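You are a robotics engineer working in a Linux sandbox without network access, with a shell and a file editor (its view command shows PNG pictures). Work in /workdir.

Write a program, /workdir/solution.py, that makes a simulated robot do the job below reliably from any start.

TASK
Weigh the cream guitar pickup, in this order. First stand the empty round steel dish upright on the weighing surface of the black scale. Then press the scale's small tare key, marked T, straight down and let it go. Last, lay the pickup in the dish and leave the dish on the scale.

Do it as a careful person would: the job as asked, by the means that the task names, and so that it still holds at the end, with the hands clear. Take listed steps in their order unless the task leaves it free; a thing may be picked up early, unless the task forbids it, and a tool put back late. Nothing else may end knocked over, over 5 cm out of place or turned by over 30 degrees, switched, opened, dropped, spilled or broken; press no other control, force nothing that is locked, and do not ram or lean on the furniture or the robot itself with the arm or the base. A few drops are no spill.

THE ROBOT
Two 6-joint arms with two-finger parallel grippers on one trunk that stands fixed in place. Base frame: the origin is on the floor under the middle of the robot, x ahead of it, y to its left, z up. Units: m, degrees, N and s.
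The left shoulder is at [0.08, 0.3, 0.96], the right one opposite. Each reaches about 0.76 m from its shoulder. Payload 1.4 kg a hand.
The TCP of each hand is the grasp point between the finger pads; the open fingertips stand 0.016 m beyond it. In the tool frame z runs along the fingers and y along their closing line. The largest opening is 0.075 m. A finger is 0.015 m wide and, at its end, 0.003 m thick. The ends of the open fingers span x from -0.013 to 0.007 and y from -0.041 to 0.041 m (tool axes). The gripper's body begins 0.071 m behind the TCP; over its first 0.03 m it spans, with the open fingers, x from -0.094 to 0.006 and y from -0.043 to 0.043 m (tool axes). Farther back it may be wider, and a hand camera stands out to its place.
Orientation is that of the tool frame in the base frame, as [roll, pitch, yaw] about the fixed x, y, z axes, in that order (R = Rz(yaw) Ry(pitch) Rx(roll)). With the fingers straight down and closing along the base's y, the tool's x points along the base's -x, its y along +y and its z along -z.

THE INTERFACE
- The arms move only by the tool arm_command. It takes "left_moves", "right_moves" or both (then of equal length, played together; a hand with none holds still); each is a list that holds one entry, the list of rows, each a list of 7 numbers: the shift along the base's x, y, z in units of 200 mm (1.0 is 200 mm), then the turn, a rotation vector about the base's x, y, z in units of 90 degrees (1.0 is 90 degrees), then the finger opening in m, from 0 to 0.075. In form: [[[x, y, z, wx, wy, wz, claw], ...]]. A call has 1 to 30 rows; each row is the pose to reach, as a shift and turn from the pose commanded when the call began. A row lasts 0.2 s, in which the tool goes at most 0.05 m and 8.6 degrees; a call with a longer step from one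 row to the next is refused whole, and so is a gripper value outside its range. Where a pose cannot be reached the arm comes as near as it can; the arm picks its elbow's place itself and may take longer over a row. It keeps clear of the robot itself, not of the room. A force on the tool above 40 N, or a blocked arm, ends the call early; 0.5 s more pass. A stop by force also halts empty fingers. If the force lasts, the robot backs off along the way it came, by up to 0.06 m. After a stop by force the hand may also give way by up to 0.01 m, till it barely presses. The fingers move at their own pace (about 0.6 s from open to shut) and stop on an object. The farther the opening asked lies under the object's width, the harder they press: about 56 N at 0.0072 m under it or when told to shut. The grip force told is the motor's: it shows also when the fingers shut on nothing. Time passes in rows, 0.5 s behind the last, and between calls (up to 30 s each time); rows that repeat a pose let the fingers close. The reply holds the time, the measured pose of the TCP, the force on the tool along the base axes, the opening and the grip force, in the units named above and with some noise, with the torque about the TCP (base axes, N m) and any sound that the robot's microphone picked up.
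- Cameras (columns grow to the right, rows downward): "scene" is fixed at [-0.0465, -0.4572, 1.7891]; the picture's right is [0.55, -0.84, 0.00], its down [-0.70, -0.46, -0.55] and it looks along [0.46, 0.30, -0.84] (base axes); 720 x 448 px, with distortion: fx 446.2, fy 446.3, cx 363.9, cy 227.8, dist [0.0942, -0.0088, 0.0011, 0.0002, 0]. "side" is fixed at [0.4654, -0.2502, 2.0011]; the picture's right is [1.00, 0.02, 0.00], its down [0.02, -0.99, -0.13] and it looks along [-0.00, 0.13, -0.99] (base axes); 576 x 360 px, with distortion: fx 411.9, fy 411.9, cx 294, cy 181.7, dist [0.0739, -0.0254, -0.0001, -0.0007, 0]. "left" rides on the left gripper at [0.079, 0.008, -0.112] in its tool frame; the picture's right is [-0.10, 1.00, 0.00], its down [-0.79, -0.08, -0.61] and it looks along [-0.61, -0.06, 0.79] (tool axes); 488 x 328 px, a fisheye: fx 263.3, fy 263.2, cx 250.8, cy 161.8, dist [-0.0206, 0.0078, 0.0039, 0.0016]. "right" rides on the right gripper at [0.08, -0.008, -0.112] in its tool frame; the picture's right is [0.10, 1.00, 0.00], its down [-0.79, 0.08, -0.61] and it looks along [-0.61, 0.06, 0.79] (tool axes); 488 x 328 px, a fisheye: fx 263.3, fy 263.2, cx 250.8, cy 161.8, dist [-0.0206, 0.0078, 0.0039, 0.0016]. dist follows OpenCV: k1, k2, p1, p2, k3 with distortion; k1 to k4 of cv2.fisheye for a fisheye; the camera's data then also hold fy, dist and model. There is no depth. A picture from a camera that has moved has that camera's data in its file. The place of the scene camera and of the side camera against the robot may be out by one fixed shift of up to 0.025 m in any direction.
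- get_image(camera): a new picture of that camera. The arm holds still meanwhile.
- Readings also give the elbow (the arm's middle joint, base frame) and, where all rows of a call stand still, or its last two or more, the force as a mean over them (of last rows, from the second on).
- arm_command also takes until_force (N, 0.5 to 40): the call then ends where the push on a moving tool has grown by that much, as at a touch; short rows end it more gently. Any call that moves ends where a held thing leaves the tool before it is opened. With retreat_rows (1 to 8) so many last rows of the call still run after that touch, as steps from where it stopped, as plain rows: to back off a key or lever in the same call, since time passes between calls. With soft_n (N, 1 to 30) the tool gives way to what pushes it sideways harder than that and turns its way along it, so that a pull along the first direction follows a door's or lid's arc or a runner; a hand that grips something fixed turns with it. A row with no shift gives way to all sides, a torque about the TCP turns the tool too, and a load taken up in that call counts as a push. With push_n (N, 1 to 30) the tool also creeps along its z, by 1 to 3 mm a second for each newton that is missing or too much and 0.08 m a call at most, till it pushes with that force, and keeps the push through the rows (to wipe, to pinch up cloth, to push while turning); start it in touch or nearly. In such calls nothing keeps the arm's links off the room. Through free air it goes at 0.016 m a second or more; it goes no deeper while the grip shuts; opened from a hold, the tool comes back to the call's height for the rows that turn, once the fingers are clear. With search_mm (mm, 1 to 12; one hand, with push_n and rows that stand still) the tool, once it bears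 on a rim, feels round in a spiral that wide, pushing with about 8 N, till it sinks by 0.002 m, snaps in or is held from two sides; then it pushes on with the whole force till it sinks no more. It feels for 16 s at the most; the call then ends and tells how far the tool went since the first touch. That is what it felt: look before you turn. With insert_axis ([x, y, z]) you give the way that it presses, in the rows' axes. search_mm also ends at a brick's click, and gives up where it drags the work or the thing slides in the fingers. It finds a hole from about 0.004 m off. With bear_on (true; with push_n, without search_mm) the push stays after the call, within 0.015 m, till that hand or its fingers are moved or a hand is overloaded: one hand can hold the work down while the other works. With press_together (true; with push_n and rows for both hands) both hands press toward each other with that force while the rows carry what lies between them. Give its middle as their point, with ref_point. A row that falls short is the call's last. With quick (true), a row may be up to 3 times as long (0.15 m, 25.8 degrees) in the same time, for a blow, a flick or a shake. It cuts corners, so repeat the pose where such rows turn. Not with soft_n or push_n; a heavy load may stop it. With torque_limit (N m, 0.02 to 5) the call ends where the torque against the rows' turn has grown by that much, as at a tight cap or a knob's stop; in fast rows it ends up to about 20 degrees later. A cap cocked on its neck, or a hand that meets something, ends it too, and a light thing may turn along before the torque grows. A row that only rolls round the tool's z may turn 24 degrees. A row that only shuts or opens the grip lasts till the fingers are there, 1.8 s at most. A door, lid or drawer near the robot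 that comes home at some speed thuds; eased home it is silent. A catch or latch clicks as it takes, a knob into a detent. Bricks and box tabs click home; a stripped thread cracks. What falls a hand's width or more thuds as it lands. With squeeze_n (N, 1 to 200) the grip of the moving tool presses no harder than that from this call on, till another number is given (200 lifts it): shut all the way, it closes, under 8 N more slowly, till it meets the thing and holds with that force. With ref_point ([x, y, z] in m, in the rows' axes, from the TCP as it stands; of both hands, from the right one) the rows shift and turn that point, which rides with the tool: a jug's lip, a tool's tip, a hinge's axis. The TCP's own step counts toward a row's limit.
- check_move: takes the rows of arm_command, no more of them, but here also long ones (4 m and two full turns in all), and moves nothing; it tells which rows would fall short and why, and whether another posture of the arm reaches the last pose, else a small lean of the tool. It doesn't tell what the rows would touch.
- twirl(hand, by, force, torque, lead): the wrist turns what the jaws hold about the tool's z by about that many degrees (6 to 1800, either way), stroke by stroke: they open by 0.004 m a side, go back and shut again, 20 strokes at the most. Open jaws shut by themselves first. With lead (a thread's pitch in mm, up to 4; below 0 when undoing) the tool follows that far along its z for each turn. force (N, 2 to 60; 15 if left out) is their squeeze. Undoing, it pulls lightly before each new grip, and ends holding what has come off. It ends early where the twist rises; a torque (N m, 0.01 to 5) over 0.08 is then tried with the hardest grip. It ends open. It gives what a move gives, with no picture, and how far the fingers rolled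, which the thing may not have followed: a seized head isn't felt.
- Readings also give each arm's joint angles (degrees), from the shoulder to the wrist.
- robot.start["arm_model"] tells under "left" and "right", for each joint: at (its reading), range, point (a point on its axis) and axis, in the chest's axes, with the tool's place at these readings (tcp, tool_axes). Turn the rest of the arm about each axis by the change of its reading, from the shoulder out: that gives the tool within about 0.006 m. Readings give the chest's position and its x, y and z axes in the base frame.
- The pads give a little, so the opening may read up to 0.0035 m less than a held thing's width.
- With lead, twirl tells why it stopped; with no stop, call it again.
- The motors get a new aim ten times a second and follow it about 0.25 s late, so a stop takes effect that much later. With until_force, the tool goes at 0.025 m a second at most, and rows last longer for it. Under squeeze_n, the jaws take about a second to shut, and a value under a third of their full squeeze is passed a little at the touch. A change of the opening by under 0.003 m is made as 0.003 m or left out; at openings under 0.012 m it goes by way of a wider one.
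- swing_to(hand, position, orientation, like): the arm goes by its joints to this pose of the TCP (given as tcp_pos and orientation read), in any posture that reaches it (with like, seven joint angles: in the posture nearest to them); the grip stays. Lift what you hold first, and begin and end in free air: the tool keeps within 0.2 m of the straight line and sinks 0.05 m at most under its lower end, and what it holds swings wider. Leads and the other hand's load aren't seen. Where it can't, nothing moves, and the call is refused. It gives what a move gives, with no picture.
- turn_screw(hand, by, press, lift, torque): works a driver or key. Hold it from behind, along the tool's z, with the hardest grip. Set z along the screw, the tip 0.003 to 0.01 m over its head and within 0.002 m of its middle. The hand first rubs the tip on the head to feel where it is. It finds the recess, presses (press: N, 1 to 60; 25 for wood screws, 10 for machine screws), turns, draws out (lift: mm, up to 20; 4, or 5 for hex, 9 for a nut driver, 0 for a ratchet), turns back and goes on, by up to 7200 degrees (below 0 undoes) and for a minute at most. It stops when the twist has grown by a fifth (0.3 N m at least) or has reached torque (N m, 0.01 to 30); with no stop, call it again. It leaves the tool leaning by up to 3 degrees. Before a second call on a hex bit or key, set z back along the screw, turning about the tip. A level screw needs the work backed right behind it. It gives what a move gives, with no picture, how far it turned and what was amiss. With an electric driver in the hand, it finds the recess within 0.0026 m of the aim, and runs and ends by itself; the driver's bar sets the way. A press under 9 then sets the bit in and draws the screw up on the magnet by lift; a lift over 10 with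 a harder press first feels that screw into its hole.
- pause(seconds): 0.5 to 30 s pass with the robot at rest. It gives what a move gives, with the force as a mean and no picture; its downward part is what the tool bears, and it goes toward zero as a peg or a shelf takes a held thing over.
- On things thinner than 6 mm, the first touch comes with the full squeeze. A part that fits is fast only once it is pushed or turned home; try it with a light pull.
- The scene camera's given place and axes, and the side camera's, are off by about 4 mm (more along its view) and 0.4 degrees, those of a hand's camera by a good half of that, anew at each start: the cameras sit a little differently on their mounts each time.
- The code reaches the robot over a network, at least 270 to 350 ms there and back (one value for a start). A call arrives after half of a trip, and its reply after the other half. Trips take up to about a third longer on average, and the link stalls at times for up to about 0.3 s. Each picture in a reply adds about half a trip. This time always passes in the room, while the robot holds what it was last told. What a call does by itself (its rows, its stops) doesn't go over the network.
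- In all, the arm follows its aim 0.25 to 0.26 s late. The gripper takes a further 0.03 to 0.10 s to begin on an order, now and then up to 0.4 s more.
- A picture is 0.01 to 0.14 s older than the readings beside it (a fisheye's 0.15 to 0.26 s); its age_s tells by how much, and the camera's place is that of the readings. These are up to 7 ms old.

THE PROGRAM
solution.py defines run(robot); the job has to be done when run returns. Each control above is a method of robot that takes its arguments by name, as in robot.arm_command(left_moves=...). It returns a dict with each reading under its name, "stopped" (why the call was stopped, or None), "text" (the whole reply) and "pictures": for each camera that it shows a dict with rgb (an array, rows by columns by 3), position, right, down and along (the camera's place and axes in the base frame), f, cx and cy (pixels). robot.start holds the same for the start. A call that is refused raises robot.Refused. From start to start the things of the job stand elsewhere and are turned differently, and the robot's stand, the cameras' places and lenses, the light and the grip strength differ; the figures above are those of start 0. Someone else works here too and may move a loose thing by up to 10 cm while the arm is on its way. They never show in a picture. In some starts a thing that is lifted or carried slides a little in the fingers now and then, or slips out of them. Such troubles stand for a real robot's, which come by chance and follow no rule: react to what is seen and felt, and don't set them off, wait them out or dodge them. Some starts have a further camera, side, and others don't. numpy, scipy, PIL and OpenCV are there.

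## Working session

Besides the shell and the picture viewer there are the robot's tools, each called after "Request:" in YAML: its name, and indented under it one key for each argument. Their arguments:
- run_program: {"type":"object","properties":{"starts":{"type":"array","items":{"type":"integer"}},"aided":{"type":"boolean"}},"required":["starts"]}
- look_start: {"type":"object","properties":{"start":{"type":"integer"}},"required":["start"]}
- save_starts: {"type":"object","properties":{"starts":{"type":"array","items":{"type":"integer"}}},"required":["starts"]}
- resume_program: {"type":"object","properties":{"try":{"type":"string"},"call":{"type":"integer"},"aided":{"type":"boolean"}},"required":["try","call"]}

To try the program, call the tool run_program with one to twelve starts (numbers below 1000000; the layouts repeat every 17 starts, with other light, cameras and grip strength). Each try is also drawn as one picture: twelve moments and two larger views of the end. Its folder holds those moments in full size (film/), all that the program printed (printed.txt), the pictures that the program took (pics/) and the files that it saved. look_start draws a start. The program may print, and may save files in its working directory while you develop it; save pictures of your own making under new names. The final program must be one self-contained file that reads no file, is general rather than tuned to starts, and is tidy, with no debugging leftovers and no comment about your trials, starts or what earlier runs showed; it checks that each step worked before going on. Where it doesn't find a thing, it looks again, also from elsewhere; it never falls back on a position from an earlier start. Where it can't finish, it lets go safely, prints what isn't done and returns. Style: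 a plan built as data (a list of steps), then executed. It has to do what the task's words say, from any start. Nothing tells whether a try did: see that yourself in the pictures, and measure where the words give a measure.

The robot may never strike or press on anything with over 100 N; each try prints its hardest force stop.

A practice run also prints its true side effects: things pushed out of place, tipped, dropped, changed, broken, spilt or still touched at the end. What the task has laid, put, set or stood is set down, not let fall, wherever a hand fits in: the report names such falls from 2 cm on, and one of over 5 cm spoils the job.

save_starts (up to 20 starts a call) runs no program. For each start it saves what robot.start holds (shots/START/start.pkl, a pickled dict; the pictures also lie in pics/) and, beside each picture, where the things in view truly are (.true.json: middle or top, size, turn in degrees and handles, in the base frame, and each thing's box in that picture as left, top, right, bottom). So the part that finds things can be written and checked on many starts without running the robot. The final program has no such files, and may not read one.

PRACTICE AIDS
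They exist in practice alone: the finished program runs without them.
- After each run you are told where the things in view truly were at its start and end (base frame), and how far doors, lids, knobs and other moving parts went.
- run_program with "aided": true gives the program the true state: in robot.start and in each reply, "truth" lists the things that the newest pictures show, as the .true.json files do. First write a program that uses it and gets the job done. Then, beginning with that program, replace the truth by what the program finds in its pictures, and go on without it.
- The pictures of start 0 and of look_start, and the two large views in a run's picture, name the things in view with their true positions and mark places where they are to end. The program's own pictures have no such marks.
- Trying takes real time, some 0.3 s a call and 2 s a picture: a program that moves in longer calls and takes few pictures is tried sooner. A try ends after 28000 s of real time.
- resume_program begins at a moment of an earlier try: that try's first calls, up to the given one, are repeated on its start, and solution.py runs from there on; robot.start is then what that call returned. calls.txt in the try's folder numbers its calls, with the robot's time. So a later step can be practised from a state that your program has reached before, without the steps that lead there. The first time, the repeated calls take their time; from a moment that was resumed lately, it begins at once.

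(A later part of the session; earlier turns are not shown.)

```bash
cd /workdir && mkdir -p view && python3 -c "
import cv2,numpy as np
for nm,rng in (('a',range(0,6)),('b',range(6,12)),('c',range(12,17))):
    ims=[]
    for s in rng:
        im=cv2.imread(f'shots/{s}/pics/000_scene.png'); cv2.putText(im,str(s),(10,30),0,1,(0,255,255),2); ims.append(im)
    while len(ims)<6: ims.append(np.zeros_like(ims[0]))
    cv2.imwrite(f'view/scene_{nm}.png',np.vstack([np.hstack(ims[i:i+2]) for i in (0,2,4)]))
ims=[]
for s in range(17):
    im=cv2.imread(f'shots/{s}/pics/000_side.png'); cv2.putText(im,str(s),(10,30),0,1,(0,255,255),2); ims.append(im)
ims.append(np.zeros_like(ims[0]))
cv2.imwrite('view/side_a.png',np.vstack([np.hstack(ims[i:i+3]) for i in (0,3,6)]))
cv2.imwrite('view/side_b.png',np.vstack([np.hstack(ims[i:i+3]) for i in (9,12,15)]))
"
```

```text
(no output)
```

View /workdir/view/scene_a.png

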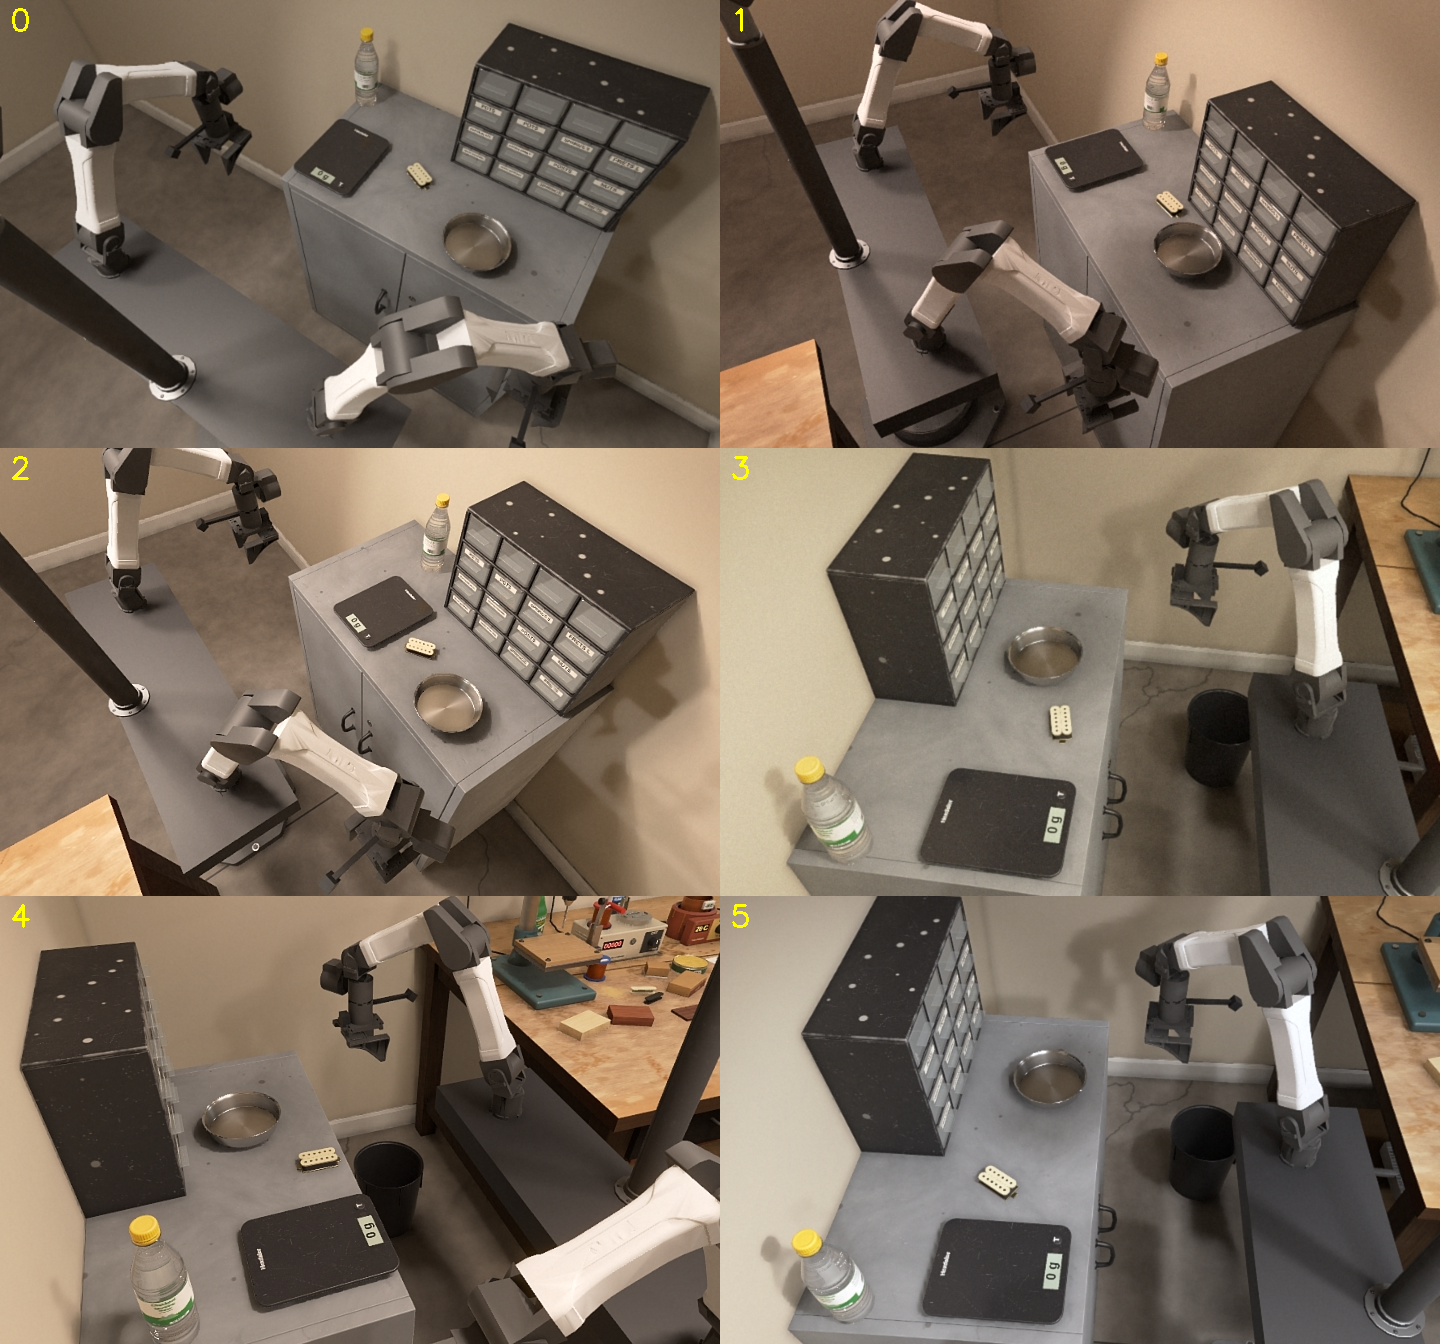

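View /workdir/view/scene_b.png

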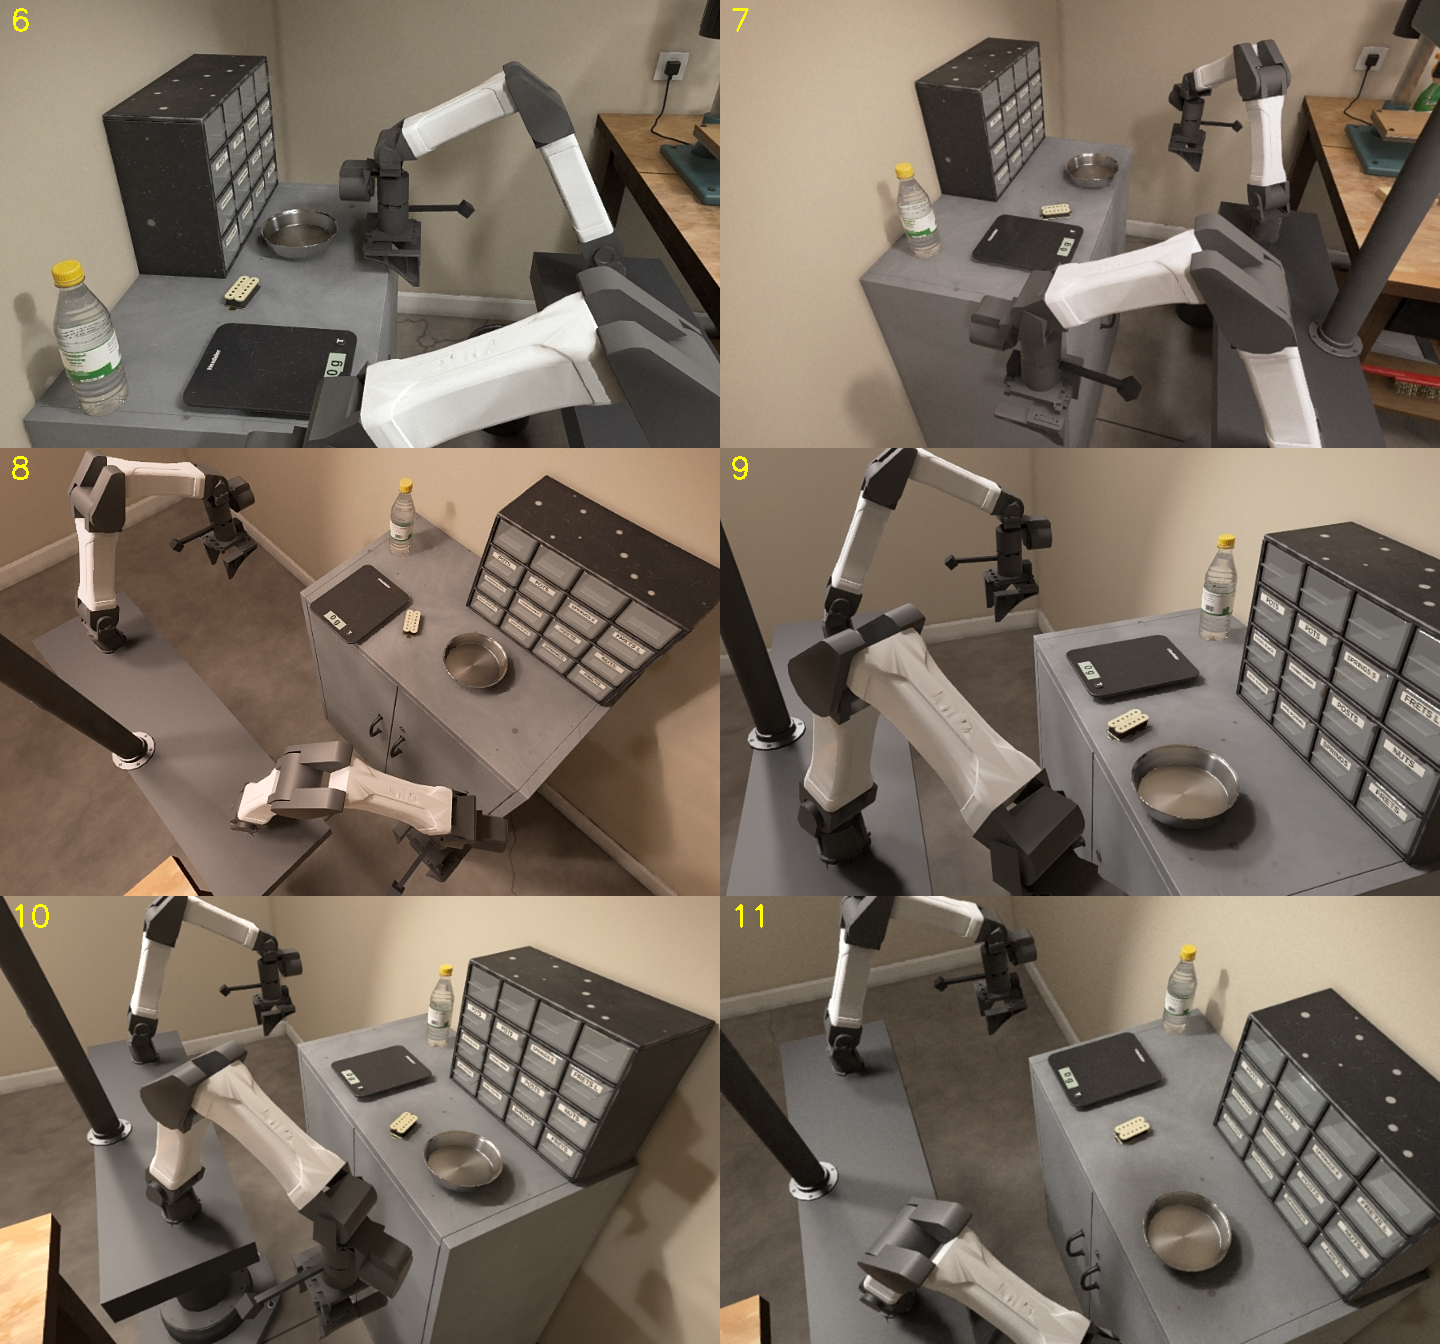

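View /workdir/view/scene_c.png

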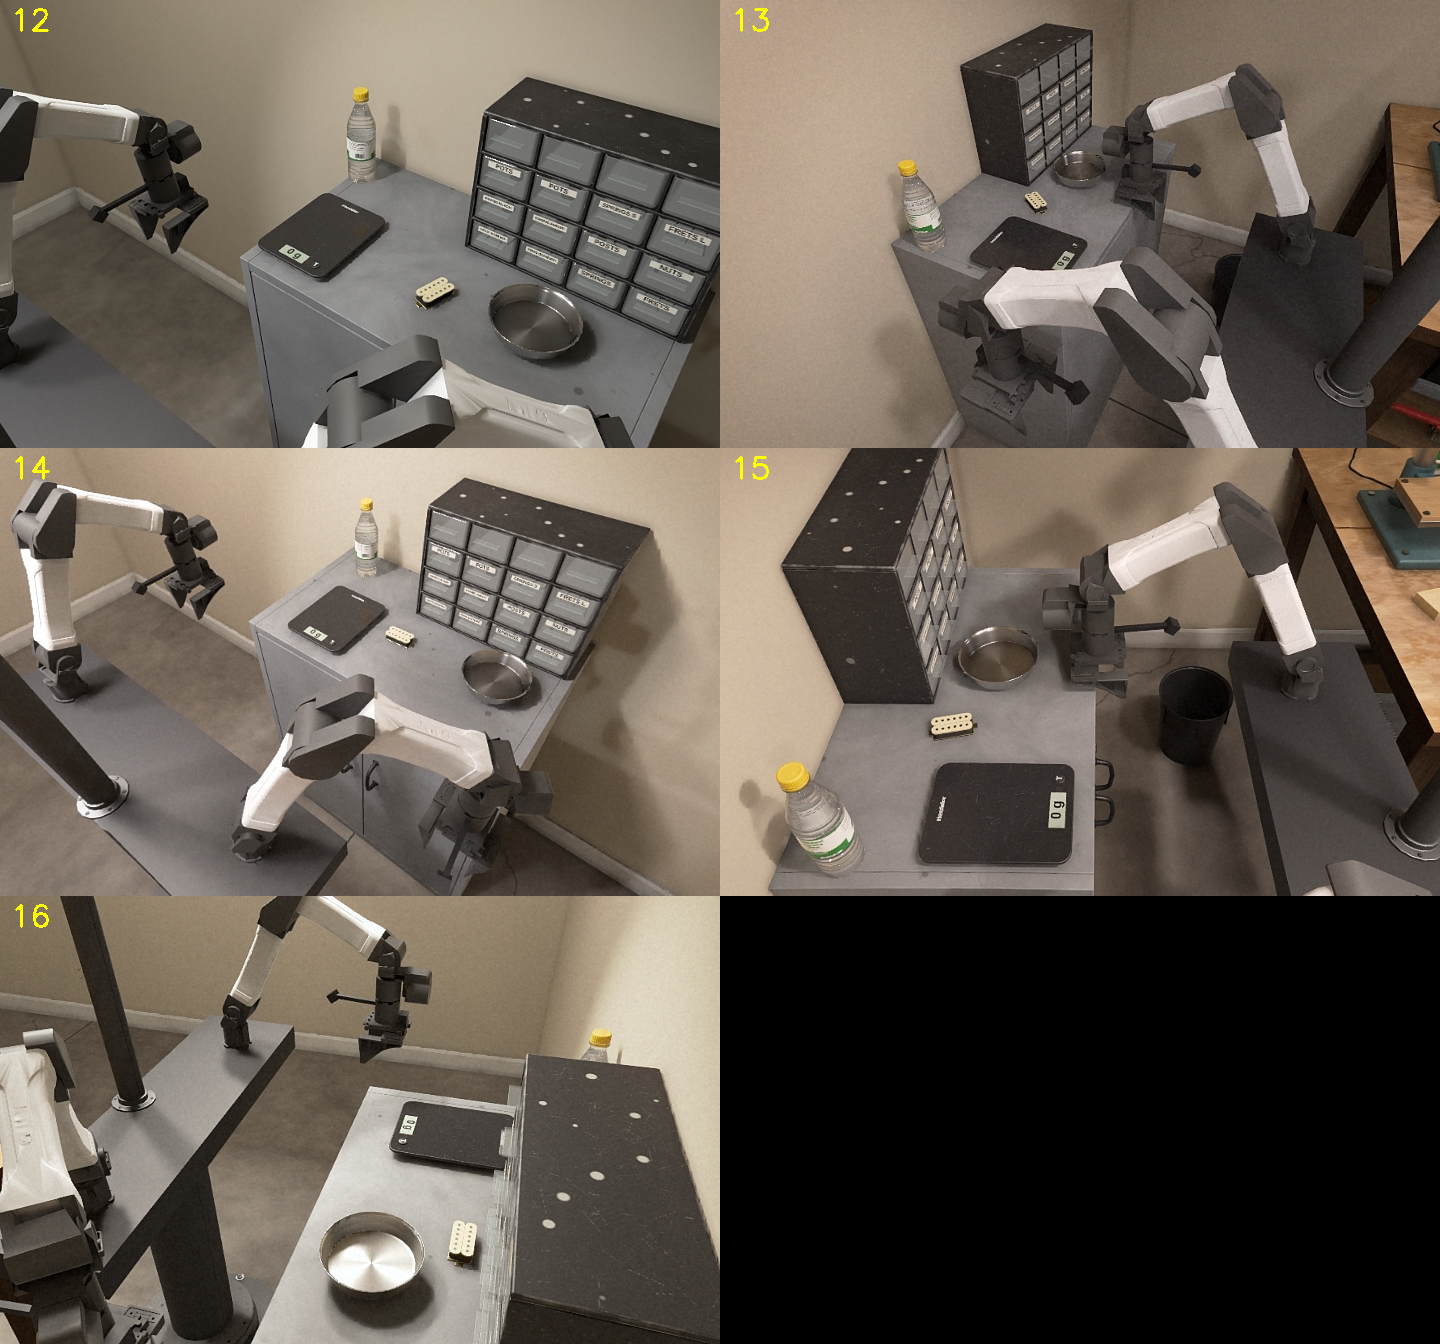

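View /workdir/view/side_a.png

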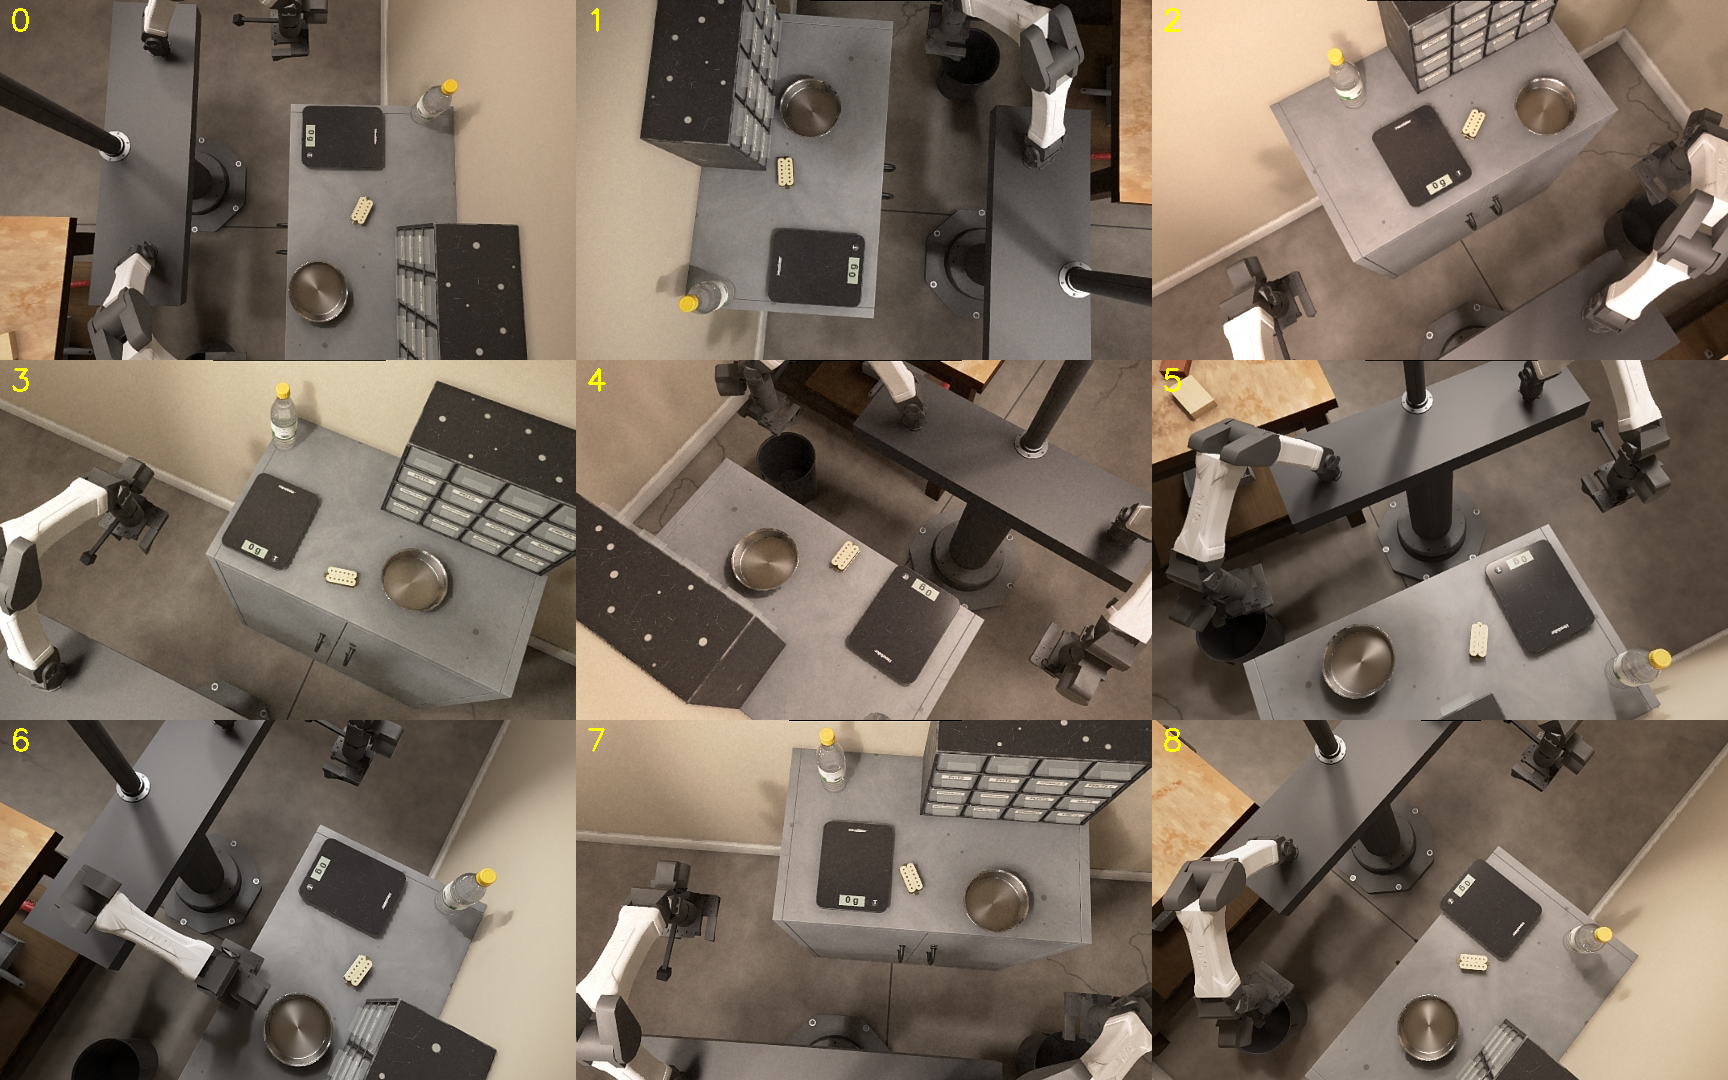

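```bash
cd /workdir && python3 -c "
import cv2,numpy as np
def crop(s,c,box,k,g=0.6):
    im=cv2.imread(f'shots/{s}/pics/000_{c}.png'); x0,y0,x1,y1=box
    im=(255*(im/255.)**g).astype(np.uint8)
    return cv2.resize(im[y0:y1,x0:x1],None,fx=k,fy=k,interpolation=cv2.INTER_CUBIC)
a=crop(6,'scene',(330,110,490,300),4); b=crop(15,'scene',(310,90,470,280),4)
c=crop(12,'scene',(70,90,230,280),4)
cv2.imwrite('view/hand.png',np.hstack([a,b,c]))
a=crop(15,'scene',(190,160,370,430),3,0.8); b=crop(9,'scene',(350,150,530,420),3,0.8); c=crop(16,'scene',(310,170,490,440),3,0.8)
cv2.imwrite('view/things.png',np.hstack([a,b,c]))
"
```

```text
(no output)
```

View /workdir/view/hand.png

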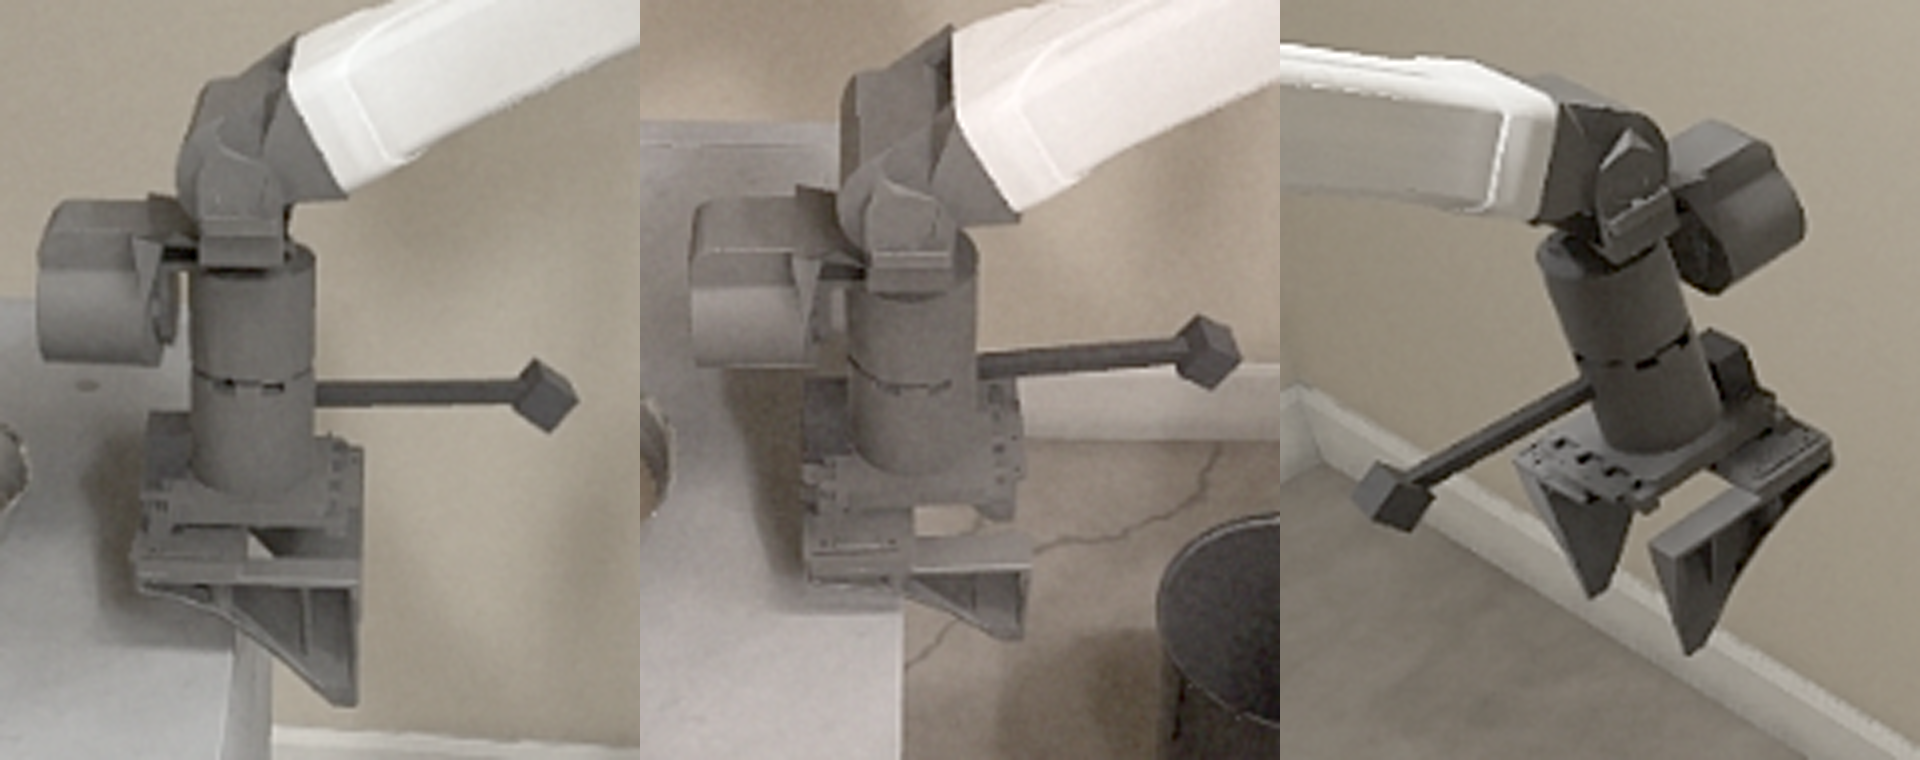

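View /workdir/view/things.png

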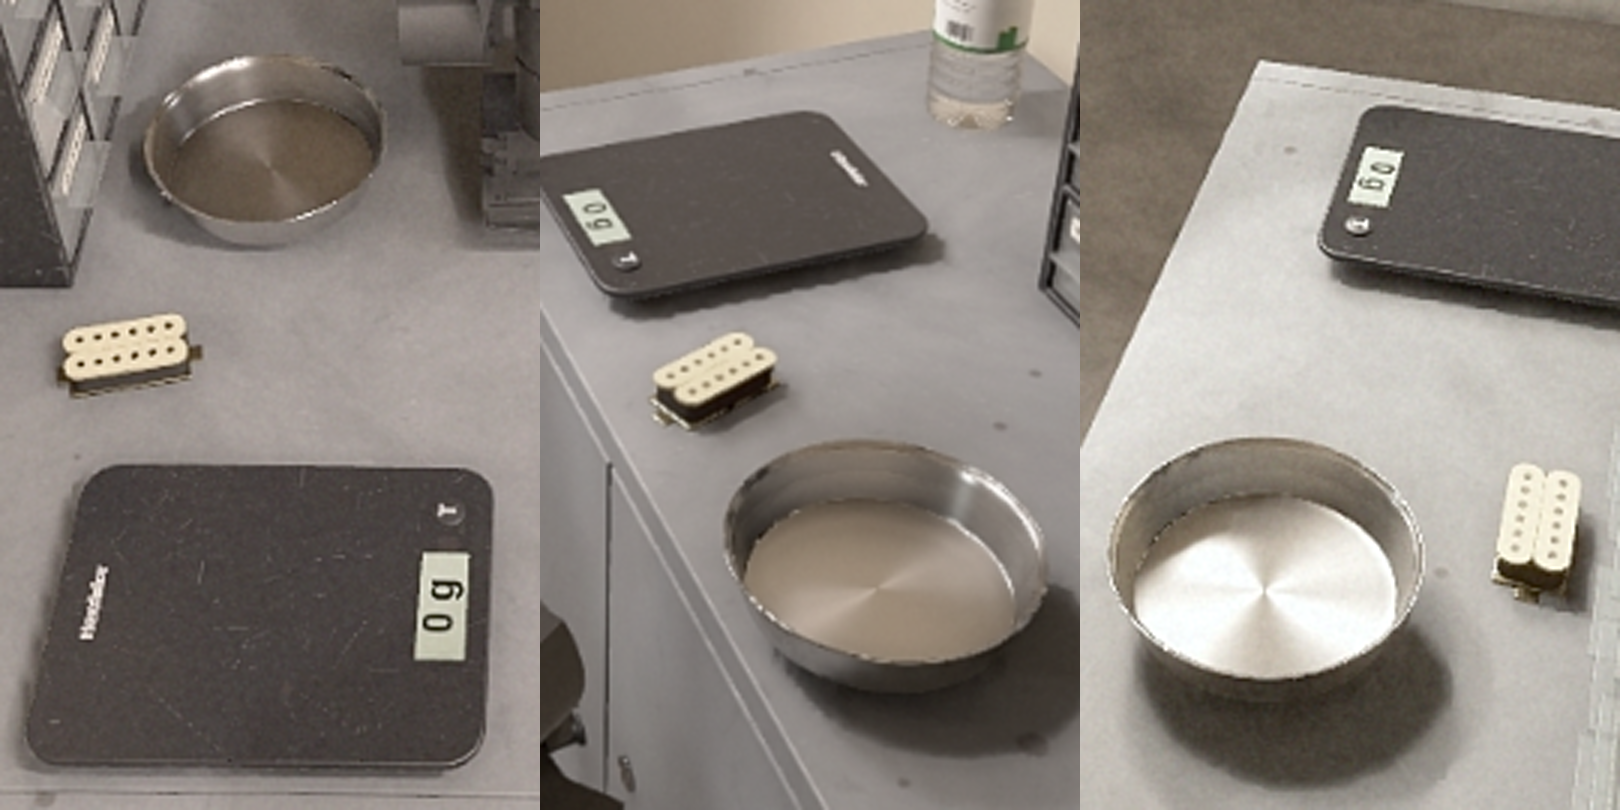

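```bash
mkdir -p /workdir/dev && cd /workdir/dev && cat > kin.py <<'EOF'
import numpy as np, pickle, json
from scipy.spatial.transform import Rotation as Rot
from scipy.optimize import least_squares
def rot(axis, deg):
    return Rot.from_rotvec(np.asarray(axis,float)*np.radians(deg)).as_matrix()
class Arm:
    def __init__(s, start, side):
        m=start['arm_model'][side]; c=np.array(start['chest position'])
        s.idx=[i for i in range(7) if np.linalg.norm(m['axis'][i])>0.5]
        s.at=np.array(m['at'])[s.idx]; s.rng=np.array(m['range'])[s.idx]
        s.pt=np.array(m['point'])[s.idx]+c; s.ax=np.array(m['axis'])[s.idx]; s.ax/=np.linalg.norm(s.ax,axis=1)[:,None]
        s.tcp=np.array(m['tcp'])+c; s.R=Rot.from_matrix(np.array(m['tool_axes']).T).as_matrix()
    def fk(s,q,full=False):
        R=np.eye(3); t=np.zeros(3); P=[];A=[]
        for i in range(6):
            P.append(R@s.pt[i]+t); A.append(R@s.ax[i])
            Ri=rot(s.ax[i],q[i]-s.at[i]); t=t+R@(s.pt[i]-Ri@s.pt[i]); R=R@Ri
        if full: return R@s.tcp+t,R@s.R,np.array(P),np.array(A)
        return R@s.tcp+t,R@s.R
    def ik(s,p,R,q0=None,it=60):
        q=np.array(s.at if q0 is None else q0,float)
        for k in range(it):
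            pp,RR,P,A=s.fk(q,True)
            e=np.r_[p-pp,0.2*Rot.from_matrix(R@RR.T).as_rotvec()]
            if np.linalg.norm(e)<1e-4: break
            J=np.vstack([np.cross(A,pp-P).T,0.2*A.T])
            dq=np.degrees(np.linalg.solve(J.T@J+2e-4*np.eye(6),J.T@e))
            dq*=min(1,20/np.abs(dq).max())
            q=np.clip(q+dq,s.rng[:,0],s.rng[:,1]); q[2]=max(q[2],16)
        return q,np.linalg.norm(e)
def load(s):
    d=pickle.load(open(f'/workdir/shots/{s}/start.pkl','rb'))
    T={}
    for c in d['pictures']:
        for o in json.load(open(f'/workdir/shots/{s}/pics/000_{c}.true.json'))['things']: T.setdefault(o['name'],o)
    return d,T
DOWN=np.diag([-1.,1,-1])
EOF
cat > reach1.py <<'EOF'
from kin import *
d,T=load(0); A=Arm(d,'right')
print(A.fk(A.at), d['right_tcp_pos'])
def mintilt(p,roll):
    az=np.degrees(np.arctan2(p[1]+.3,p[0]-.06))
    for t in range(-10,80,2):
        R=rot([0,0,1],az)@rot([0,1,0],-t)@rot([0,0,1],roll)@DOWN
        q0=np.array([az,50,50,40,90,-roll])
        q,e=A.ik(np.array(p),R,q0)
        if e<1e-3: return t
for s in range(17):
    d,T=load(s)
    k=T['bench scale tare button']['centre']; pk=T['cream humbucker pickup']; pan=T['bench scale pan']['top']; di=T['steel parts dish']['centre']
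    def rr(p): return np.hypot(p[0]-.06,p[1]+.3)-.02
    az=np.degrees(np.arctan2(pk['centre'][1]+.3,pk['centre'][0]-.06))
    rel=(pk['yaw']-az+90)%180-90
    print(s,'key r %.3f'%rr(k),[mintilt([k[0],k[1],.935],r) for r in (0,60,90,-90,110)],'pick r %.3f rel %.0f'%(rr(pk['centre']),rel),[mintilt([*pk['centre'][:2],.92],r) for r in (0,90)],'pan r %.3f'%rr(pan),[mintilt([*pan[:2],.94],r) for r in (0,90)],'dish r %.3f'%rr(di))
EOF
python3 reach1.py
```

```text
(array([ 0.2683, -0.5847,  0.8856]), array([[-0.99999179,  0.0038937 , -0.00112201],
       [ 0.00390613,  0.99992854, -0.01129817],
       [ 0.00107794, -0.01130246, -0.99993554]])) [0.2683, -0.5846, 0.8854]
0 key r 0.502 [20, 14, 10, 10, 6] pick r 0.578 rel 51 [34, 24] pan r 0.620 [46, 36] dish r 0.455
1 key r 0.495 [18, 12, 8, 8, 6] pick r 0.613 rel 90 [42, 32] pan r 0.613 [44, 34] dish r 0.560
2 key r 0.437 [6, 2, -2, -2, -4] pick r 0.516 rel -57 [20, 10] pan r 0.551 [30, 20] dish r 0.482
3 key r 0.497 [18, 12, 8, 8, 6] pick r 0.464 rel -89 [10, 2] pan r 0.614 [44, 34] dish r 0.511
4 key r 0.446 [8, 4, 0, 0, -2] pick r 0.429 rel -13 [2, -4] pan r 0.564 [34, 24] dish r 0.537
5 key r 0.493 [18, 12, 8, 8, 4] pick r 0.563 rel -45 [32, 22] pan r 0.611 [44, 34] dish r 0.487
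6 key r 0.494 [18, 12, 8, 8, 6] pick r 0.627 rel 68 [46, 36] pan r 0.612 [44, 34] dish r 0.549
7 key r 0.461 [10, 6, 2, 2, 0] pick r 0.501 rel 15 [18, 8] pan r 0.578 [36, 26] dish r 0.453
8 key r 0.453 [8, 4, 2, 2, -2] pick r 0.568 rel 26 [32, 22] pan r 0.570 [34, 24] dish r 0.581
9 key r 0.456 [10, 6, 2, 2, 0] pick r 0.438 rel 12 [4, -2] pan r 0.573 [36, 26] dish r 0.458
10 key r 0.442 [6, 2, 0, 0, -2] pick r 0.456 rel 29 [8, 0] pan r 0.558 [32, 22] dish r 0.521
11 key r 0.494 [18, 12, 8, 8, 6] pick r 0.510 rel -9 [20, 10] pan r 0.612 [44, 34] dish r 0.486
12 key r 0.503 [20, 14, 10, 10, 6] pick r 0.510 rel -25 [20, 10] pan r 0.620 [46, 36] dish r 0.543
13 key r 0.494 [18, 12, 8, 8, 6] pick r 0.614 rel -46 [42, 32] pan r 0.611 [44, 34] dish r 0.552
14 key r 0.460 [10, 6, 2, 2, 0] pick r 0.552 rel 86 [28, 18] pan r 0.577 [36, 26] dish r 0.578
15 key r 0.493 [18, 12, 8, 8, 4] pick r 0.631 rel 0 [46, 36] pan r 0.610 [44, 34] dish r 0.549
16 key r 0.528 [26, 20, 14, 14, 12] pick r 0.613 rel 89 [42, 32] pan r 0.646 [52, 42] dish r 0.494
```

```bash
cd /workdir && cat > dev/explore_head.py <<'EOF'
import numpy as np, pickle, time
from scipy.spatial.transform import Rotation as Rot
def rot(axis, deg):
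    return Rot.from_rotvec(np.asarray(axis,float)*np.radians(deg)).as_matrix()
DOWN=np.diag([-1.,1,-1])
def ori(p,tilt,roll,az=None):
    if az is None: az=np.degrees(np.arctan2(p[1]+.3,p[0]-.06))
    return rot([0,0,1],az)@rot([0,1,0],-tilt)@rot([0,0,1],roll)@DOWN
class H:
    def __init__(s,robot):
        s.r=robot; s.last=robot.start; s.gap=0.075; s.log=[]
    def pose(s):
        return np.array(s.last['right_tcp_pos']),Rot.from_euler('xyz',s.last['right_orientation'],degrees=True).as_matrix()
    def go(s,p,R=None,gap=None,step=0.03,hold=1,**kw):
        p0,R0=s.pose()
        if R is None: R=R0
        if gap is not None: s.gap=gap
        d=np.array(p)-p0; w=Rot.from_matrix(R@R0.T).as_rotvec(degrees=True)
        n=int(max(1,np.ceil(np.linalg.norm(d)/step),np.ceil(np.linalg.norm(w)/7)))
        n=min(n,30-hold)
        rows=[[*(d*k/n/0.2),*(w*k/n/90),s.gap] for k in list(range(1,n+1))+[n]*hold]
        s.last=s.r.arm_command(right_moves=[[[float(v) for v in r] for r in rows]],**kw)
        p1,R1=s.pose()
        print('go',np.round(p,3),'err mm',np.round((p1-p)*1e3,1),'deg',np.round(Rot.from_matrix(R1@R.T).as_rotvec(degrees=True),1),'F',s.last['right_ft_force'],'q',s.last['right_joint angles'],'gap',s.last['right_finger_gap'],s.last['stopped'],list(s.last['pictures']),'t',s.last['time'])
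        return s.last
    def snap(s,tag,cams=('right',)):
        for c in cams:
            r=s.r.get_image(camera=c)
            s.log.append((tag,c,r,s.last))
    def save(s):
        pickle.dump(s.log,open('log.pkl','wb'))
EOF
cat dev/explore_head.py > solution.py && cat >> solution.py <<'EOF'
def run(robot):
    h=H(robot)
    print(robot.start['truth'])
    p,R=h.pose()
    h.go(p+[0,0,0.17])
    print(h.last['text'])
    for p,t,r in (([0.42,-0.35,1.1],0,0),([0.45,-0.2,1.1],10,0),([0.42,-0.1,1.1],10,0),([0.46,-0.08,1.04],15,0),([0.49,-0.04,1.0],25,0),([0.49,-0.04,1.0],25,45),([0.49,-0.04,1.0],20,90),([0.49,-0.04,1.0],25,0),([0.49,-0.04,1.0],20,-60),([0.56,0.0,1.0],45,0),([0.6,-0.17,0.99],42,0),([0.48,-0.37,1.02],15,0),([0.46,-0.37,1.0],15,90)):
        h.go(p,ori(p,t,r)); h.go(p,ori(p,t,r))
        h.snap((p,t,r))
    print(h.log[-1][2]['text'], h.log[-1][2].keys())
    h.go(p,gap=0.0,hold=4); h.snap('shut')
    h.go(p,gap=0.03,hold=4); h.snap('30')
    h.save()
EOF
```

```text
(no output)
```

Request:
run_program:
  starts: [0]
  aided: true

```text
start 0: the program ran to its end; ended at 59 s after 44 calls; force stops 0; side effects: none; picture: runs/002_start0/film.png
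truly, at the start (base frame, m): steel parts dish middle [0.529, -0.377, 0.921], turned -102.0 degrees; bench scale pan top [0.608, 0.03, 0.918], turned -90.0 degrees; bench scale tare button middle [0.504, -0.025, 0.919], slid to -0.0 (shut 0.0, open 0.002); cream humbucker pickup middle [0.644, -0.17, 0.909], turned 64.0 degrees; parts dish top [0.529, -0.377, 0.914], turned -102.0 degrees; bench scale middle [0.59, 0.03, 0.909], turned -90.0 degrees
truly, at the end (base frame, m): steel parts dish middle [0.529, -0.377, 0.921], turned -102.0 degrees; bench scale pan top [0.608, 0.03, 0.918], turned -90.0 degrees; bench scale tare button middle [0.504, -0.025, 0.919], slid to -0.0 (shut 0.0, open 0.002); cream humbucker pickup middle [0.644, -0.17, 0.909], turned 64.0 degrees; parts dish top [0.529, -0.377, 0.914], turned -102.0 degrees; bench scale middle [0.59, 0.03, 0.909], turned -90.0 degrees; amber control knob middle [0.795, -0.362, 0.993], turned -180.0 degrees; potentiometer middle [0.794, -0.362, 1.073], turned 180.0 degrees; neck screw middle [0.778, -0.268, 0.915], turned -171.0 degrees; black control knob middle [0.794, -0.265, 0.993], turned -180.0 degrees; spare bridge post middle [0.8, -0.459, 0.995], turned -171.0 degrees; third second parts cabinet drawer middle [0.813, -0.361, 1.002], slid to 0.0 (shut 0.0, open 0.125); potentiometer middle [0.794, -0.265, 1.073], turned 180.0 degrees; pickup ring screw middle [0.802, -0.385, 0.915], turned -180.0 degrees; spare bridge post middle [0.812, -0.435, 0.995], turned 180.0 degrees; second second parts cabinet drawer middle [0.813, -0.361, 1.075], slid to 0.0 (shut 0.0, open 0.125)
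truly, parts that move: bench scale tare button slides from 0 (shut) to 2 (open) mm: -0 at the start, -0 to -0 on the way, -0 at the end; second left parts cabinet drawer slides from 0 (shut) to 125 (open) mm: 0 at the start, 0 to 0 on the way, 0 at the end; third left parts cabinet drawer slides from 0 (shut) to 125 (open) mm: 0 at the start, 0 to 0 on the way, 0 at the end; top left parts cabinet drawer slides from 0 (shut) to 125 (open) mm: 0 at the start, 0 to 0 on the way, 0 at the end; bottom left parts cabinet drawer slides from 0 (shut) to 125 (open) mm: 0 at the start, 0 to 0 on the way, 0 at the end; second second parts cabinet drawer slides from 0 (shut) to 125 (open) mm: 0 at the start, 0 to 0 on the way, 0 at the end; third second parts cabinet drawer slides from 0 (shut) to 125 (open) mm: 0 at the start, 0 to 0 on the way, 0 at the end; third third parts cabinet drawer slides from 0 (shut) to 125 (open) mm: 0 at the start, 0 to 0 on the way, 0 at the end
[0.5 0.2 0. ] F [-2.0, -2.7, -2.8] q [36.7, 36.5, 0.0, 54.8, 68.6, 91.5, -84.7] gap 0.0751 None [] t 24.7
go [ 0.49 -0.04  1.  ] err mm [0.4 0.4 0.6] deg [0.3 0.1 0.2] F [4.8, 3.6, 2.0] q [36.7, 36.1, 0.0, 55.4, 68.4, 91.5, -84.9] gap 0.0751 None [] t 25.9
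go [ 0.49 -0.04  1.  ] err mm [-2.6 -0.5  6.7] deg [-0.8  0.1  0.3] F [2.4, 0.4, 0.9] q [31.5, 45.5, 0.0, 35.3, 74.7, 90.6, -0.3] gap 0.0751 None [] t 29.9
go [ 0.49 -0.04  1.  ] err mm [ 0.1  0.6 -4. ] deg [-0.4  0.2 -0.1] F [4.5, 3.1, 1.9] q [31.3, 44.6, 0.0, 39.5, 71.3, 90.3, 0.0] gap 0.0751 None [] t 31.2
go [ 0.49 -0.04  1.  ] err mm [ 0.2  0.3 -2.8] deg [-0.6 -0.1 -0. ] F [5.7, 4.4, 1.1] q [26.7, 44.8, 0.0, 39.5, 75.9, 89.0, 55.7] gap 0.0751 None [] t 34.6
go [ 0.49 -0.04  1.  ] err mm [ 0.2 -0.7 -0.9] deg [ 0.2  0.1 -0.3] F [6.5, 3.6, 2.8] q [26.3, 44.1, 0.0, 40.4, 75.4, 88.3, 55.9] gap 0.0751 None [] t 35.8
go [0.56 0.   1.  ] err mm [ 1.1 -2.3 -1.5] deg [ 0.   1.1 -0. ] F [5.8, 3.8, 2.4] q [30.5, 42.9, 0.0, 49.7, 43.3, 89.4, 0.1] gap 0.0751 None [] t 39.3
go [0.56 0.   1.  ] err mm [ 0.1  1.3 -0.2] deg [0.4 0.1 0.2] F [9.0, 6.2, 3.6] q [30.9, 41.9, 0.0, 51.9, 41.2, 89.6, 0.1] gap 0.0751 None [] t 40.5
go [ 0.6  -0.17  0.99] err mm [2.6 0.8 3.1] deg [ 0.  -0.7 -0.1] F [4.4, 1.4, 0.8] q [13.6, 36.4, 0.0, 61.3, 39.7, 90.2, 0.0] gap 0.0751 None [] t 43.1
go [ 0.6  -0.17  0.99] err mm [-1.8  0.3  1. ] deg [-0.3  0.1  0.1] F [0.2, -0.2, -1.9] q [13.7, 36.1, 0.0, 61.7, 40.4, 90.2, -0.2] gap 0.0751 None [] t 44.3
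go [ 0.48 -0.37  1.02] err mm [-1.3 -0.3  7.1] deg [-0.1 -1.2 -0. ] F [2.3, -1.0, 1.8] q [-9.6, 32.9, 0.0, 50.2, 80.6, 89.9, -0.1] gap 0.0751 None [] t 47.6
go [ 0.48 -0.37  1.02] err mm [-1.6 -0.5 -2.1] deg [-0.   0.5  0. ] F [-6.0, 1.4, -3.2] q [-9.5, 34.2, 0.0, 50.4, 80.9, 90.0, -0.1] gap 0.0751 None [] t 48.8
go [ 0.46 -0.37  1.  ] err mm [ 1.6  0.  -5. ] deg [ 0.   0.7 -0.3] F [4.8, -1.0, 2.0] q [-3.0, 17.5, 0.0, 82.6, 65.7, 91.9, -83.1] gap 0.0751 None [] t 52.8
go [ 0.46 -0.37  1.  ] err mm [ 0.8 -0.4  0.8] deg [-0.  -0.2 -0.1] F [2.5, -0.6, 1.4] q [-3.0, 16.5, 0.0, 82.8, 65.5, 91.8, -83.3] gap 0.0751 None [] t 54.1
taken dict_keys(['stopped', 'text', 'taken', 'truth', 'pictures'])
go [ 0.46 -0.37  1.  ] err mm [0.3 0.  1.1] deg [-0.1 -0.1  0.1] F [3.7, -1.3, 2.1] q [-2.9, 16.2, 0.0, 83.1, 65.4, 91.9, -83.3] gap 0.0 None [] t 56.4
go [ 0.46 -0.37  1.  ] err mm [-1.   0.2  0.8] deg [ 0.   0.2 -0. ] F [0.0, -1.7, -0.3] q [-3.0, 16.3, 0.0, 83.1, 65.7, 91.9, -83.3] gap 0.0301 None [] t 58.7
```

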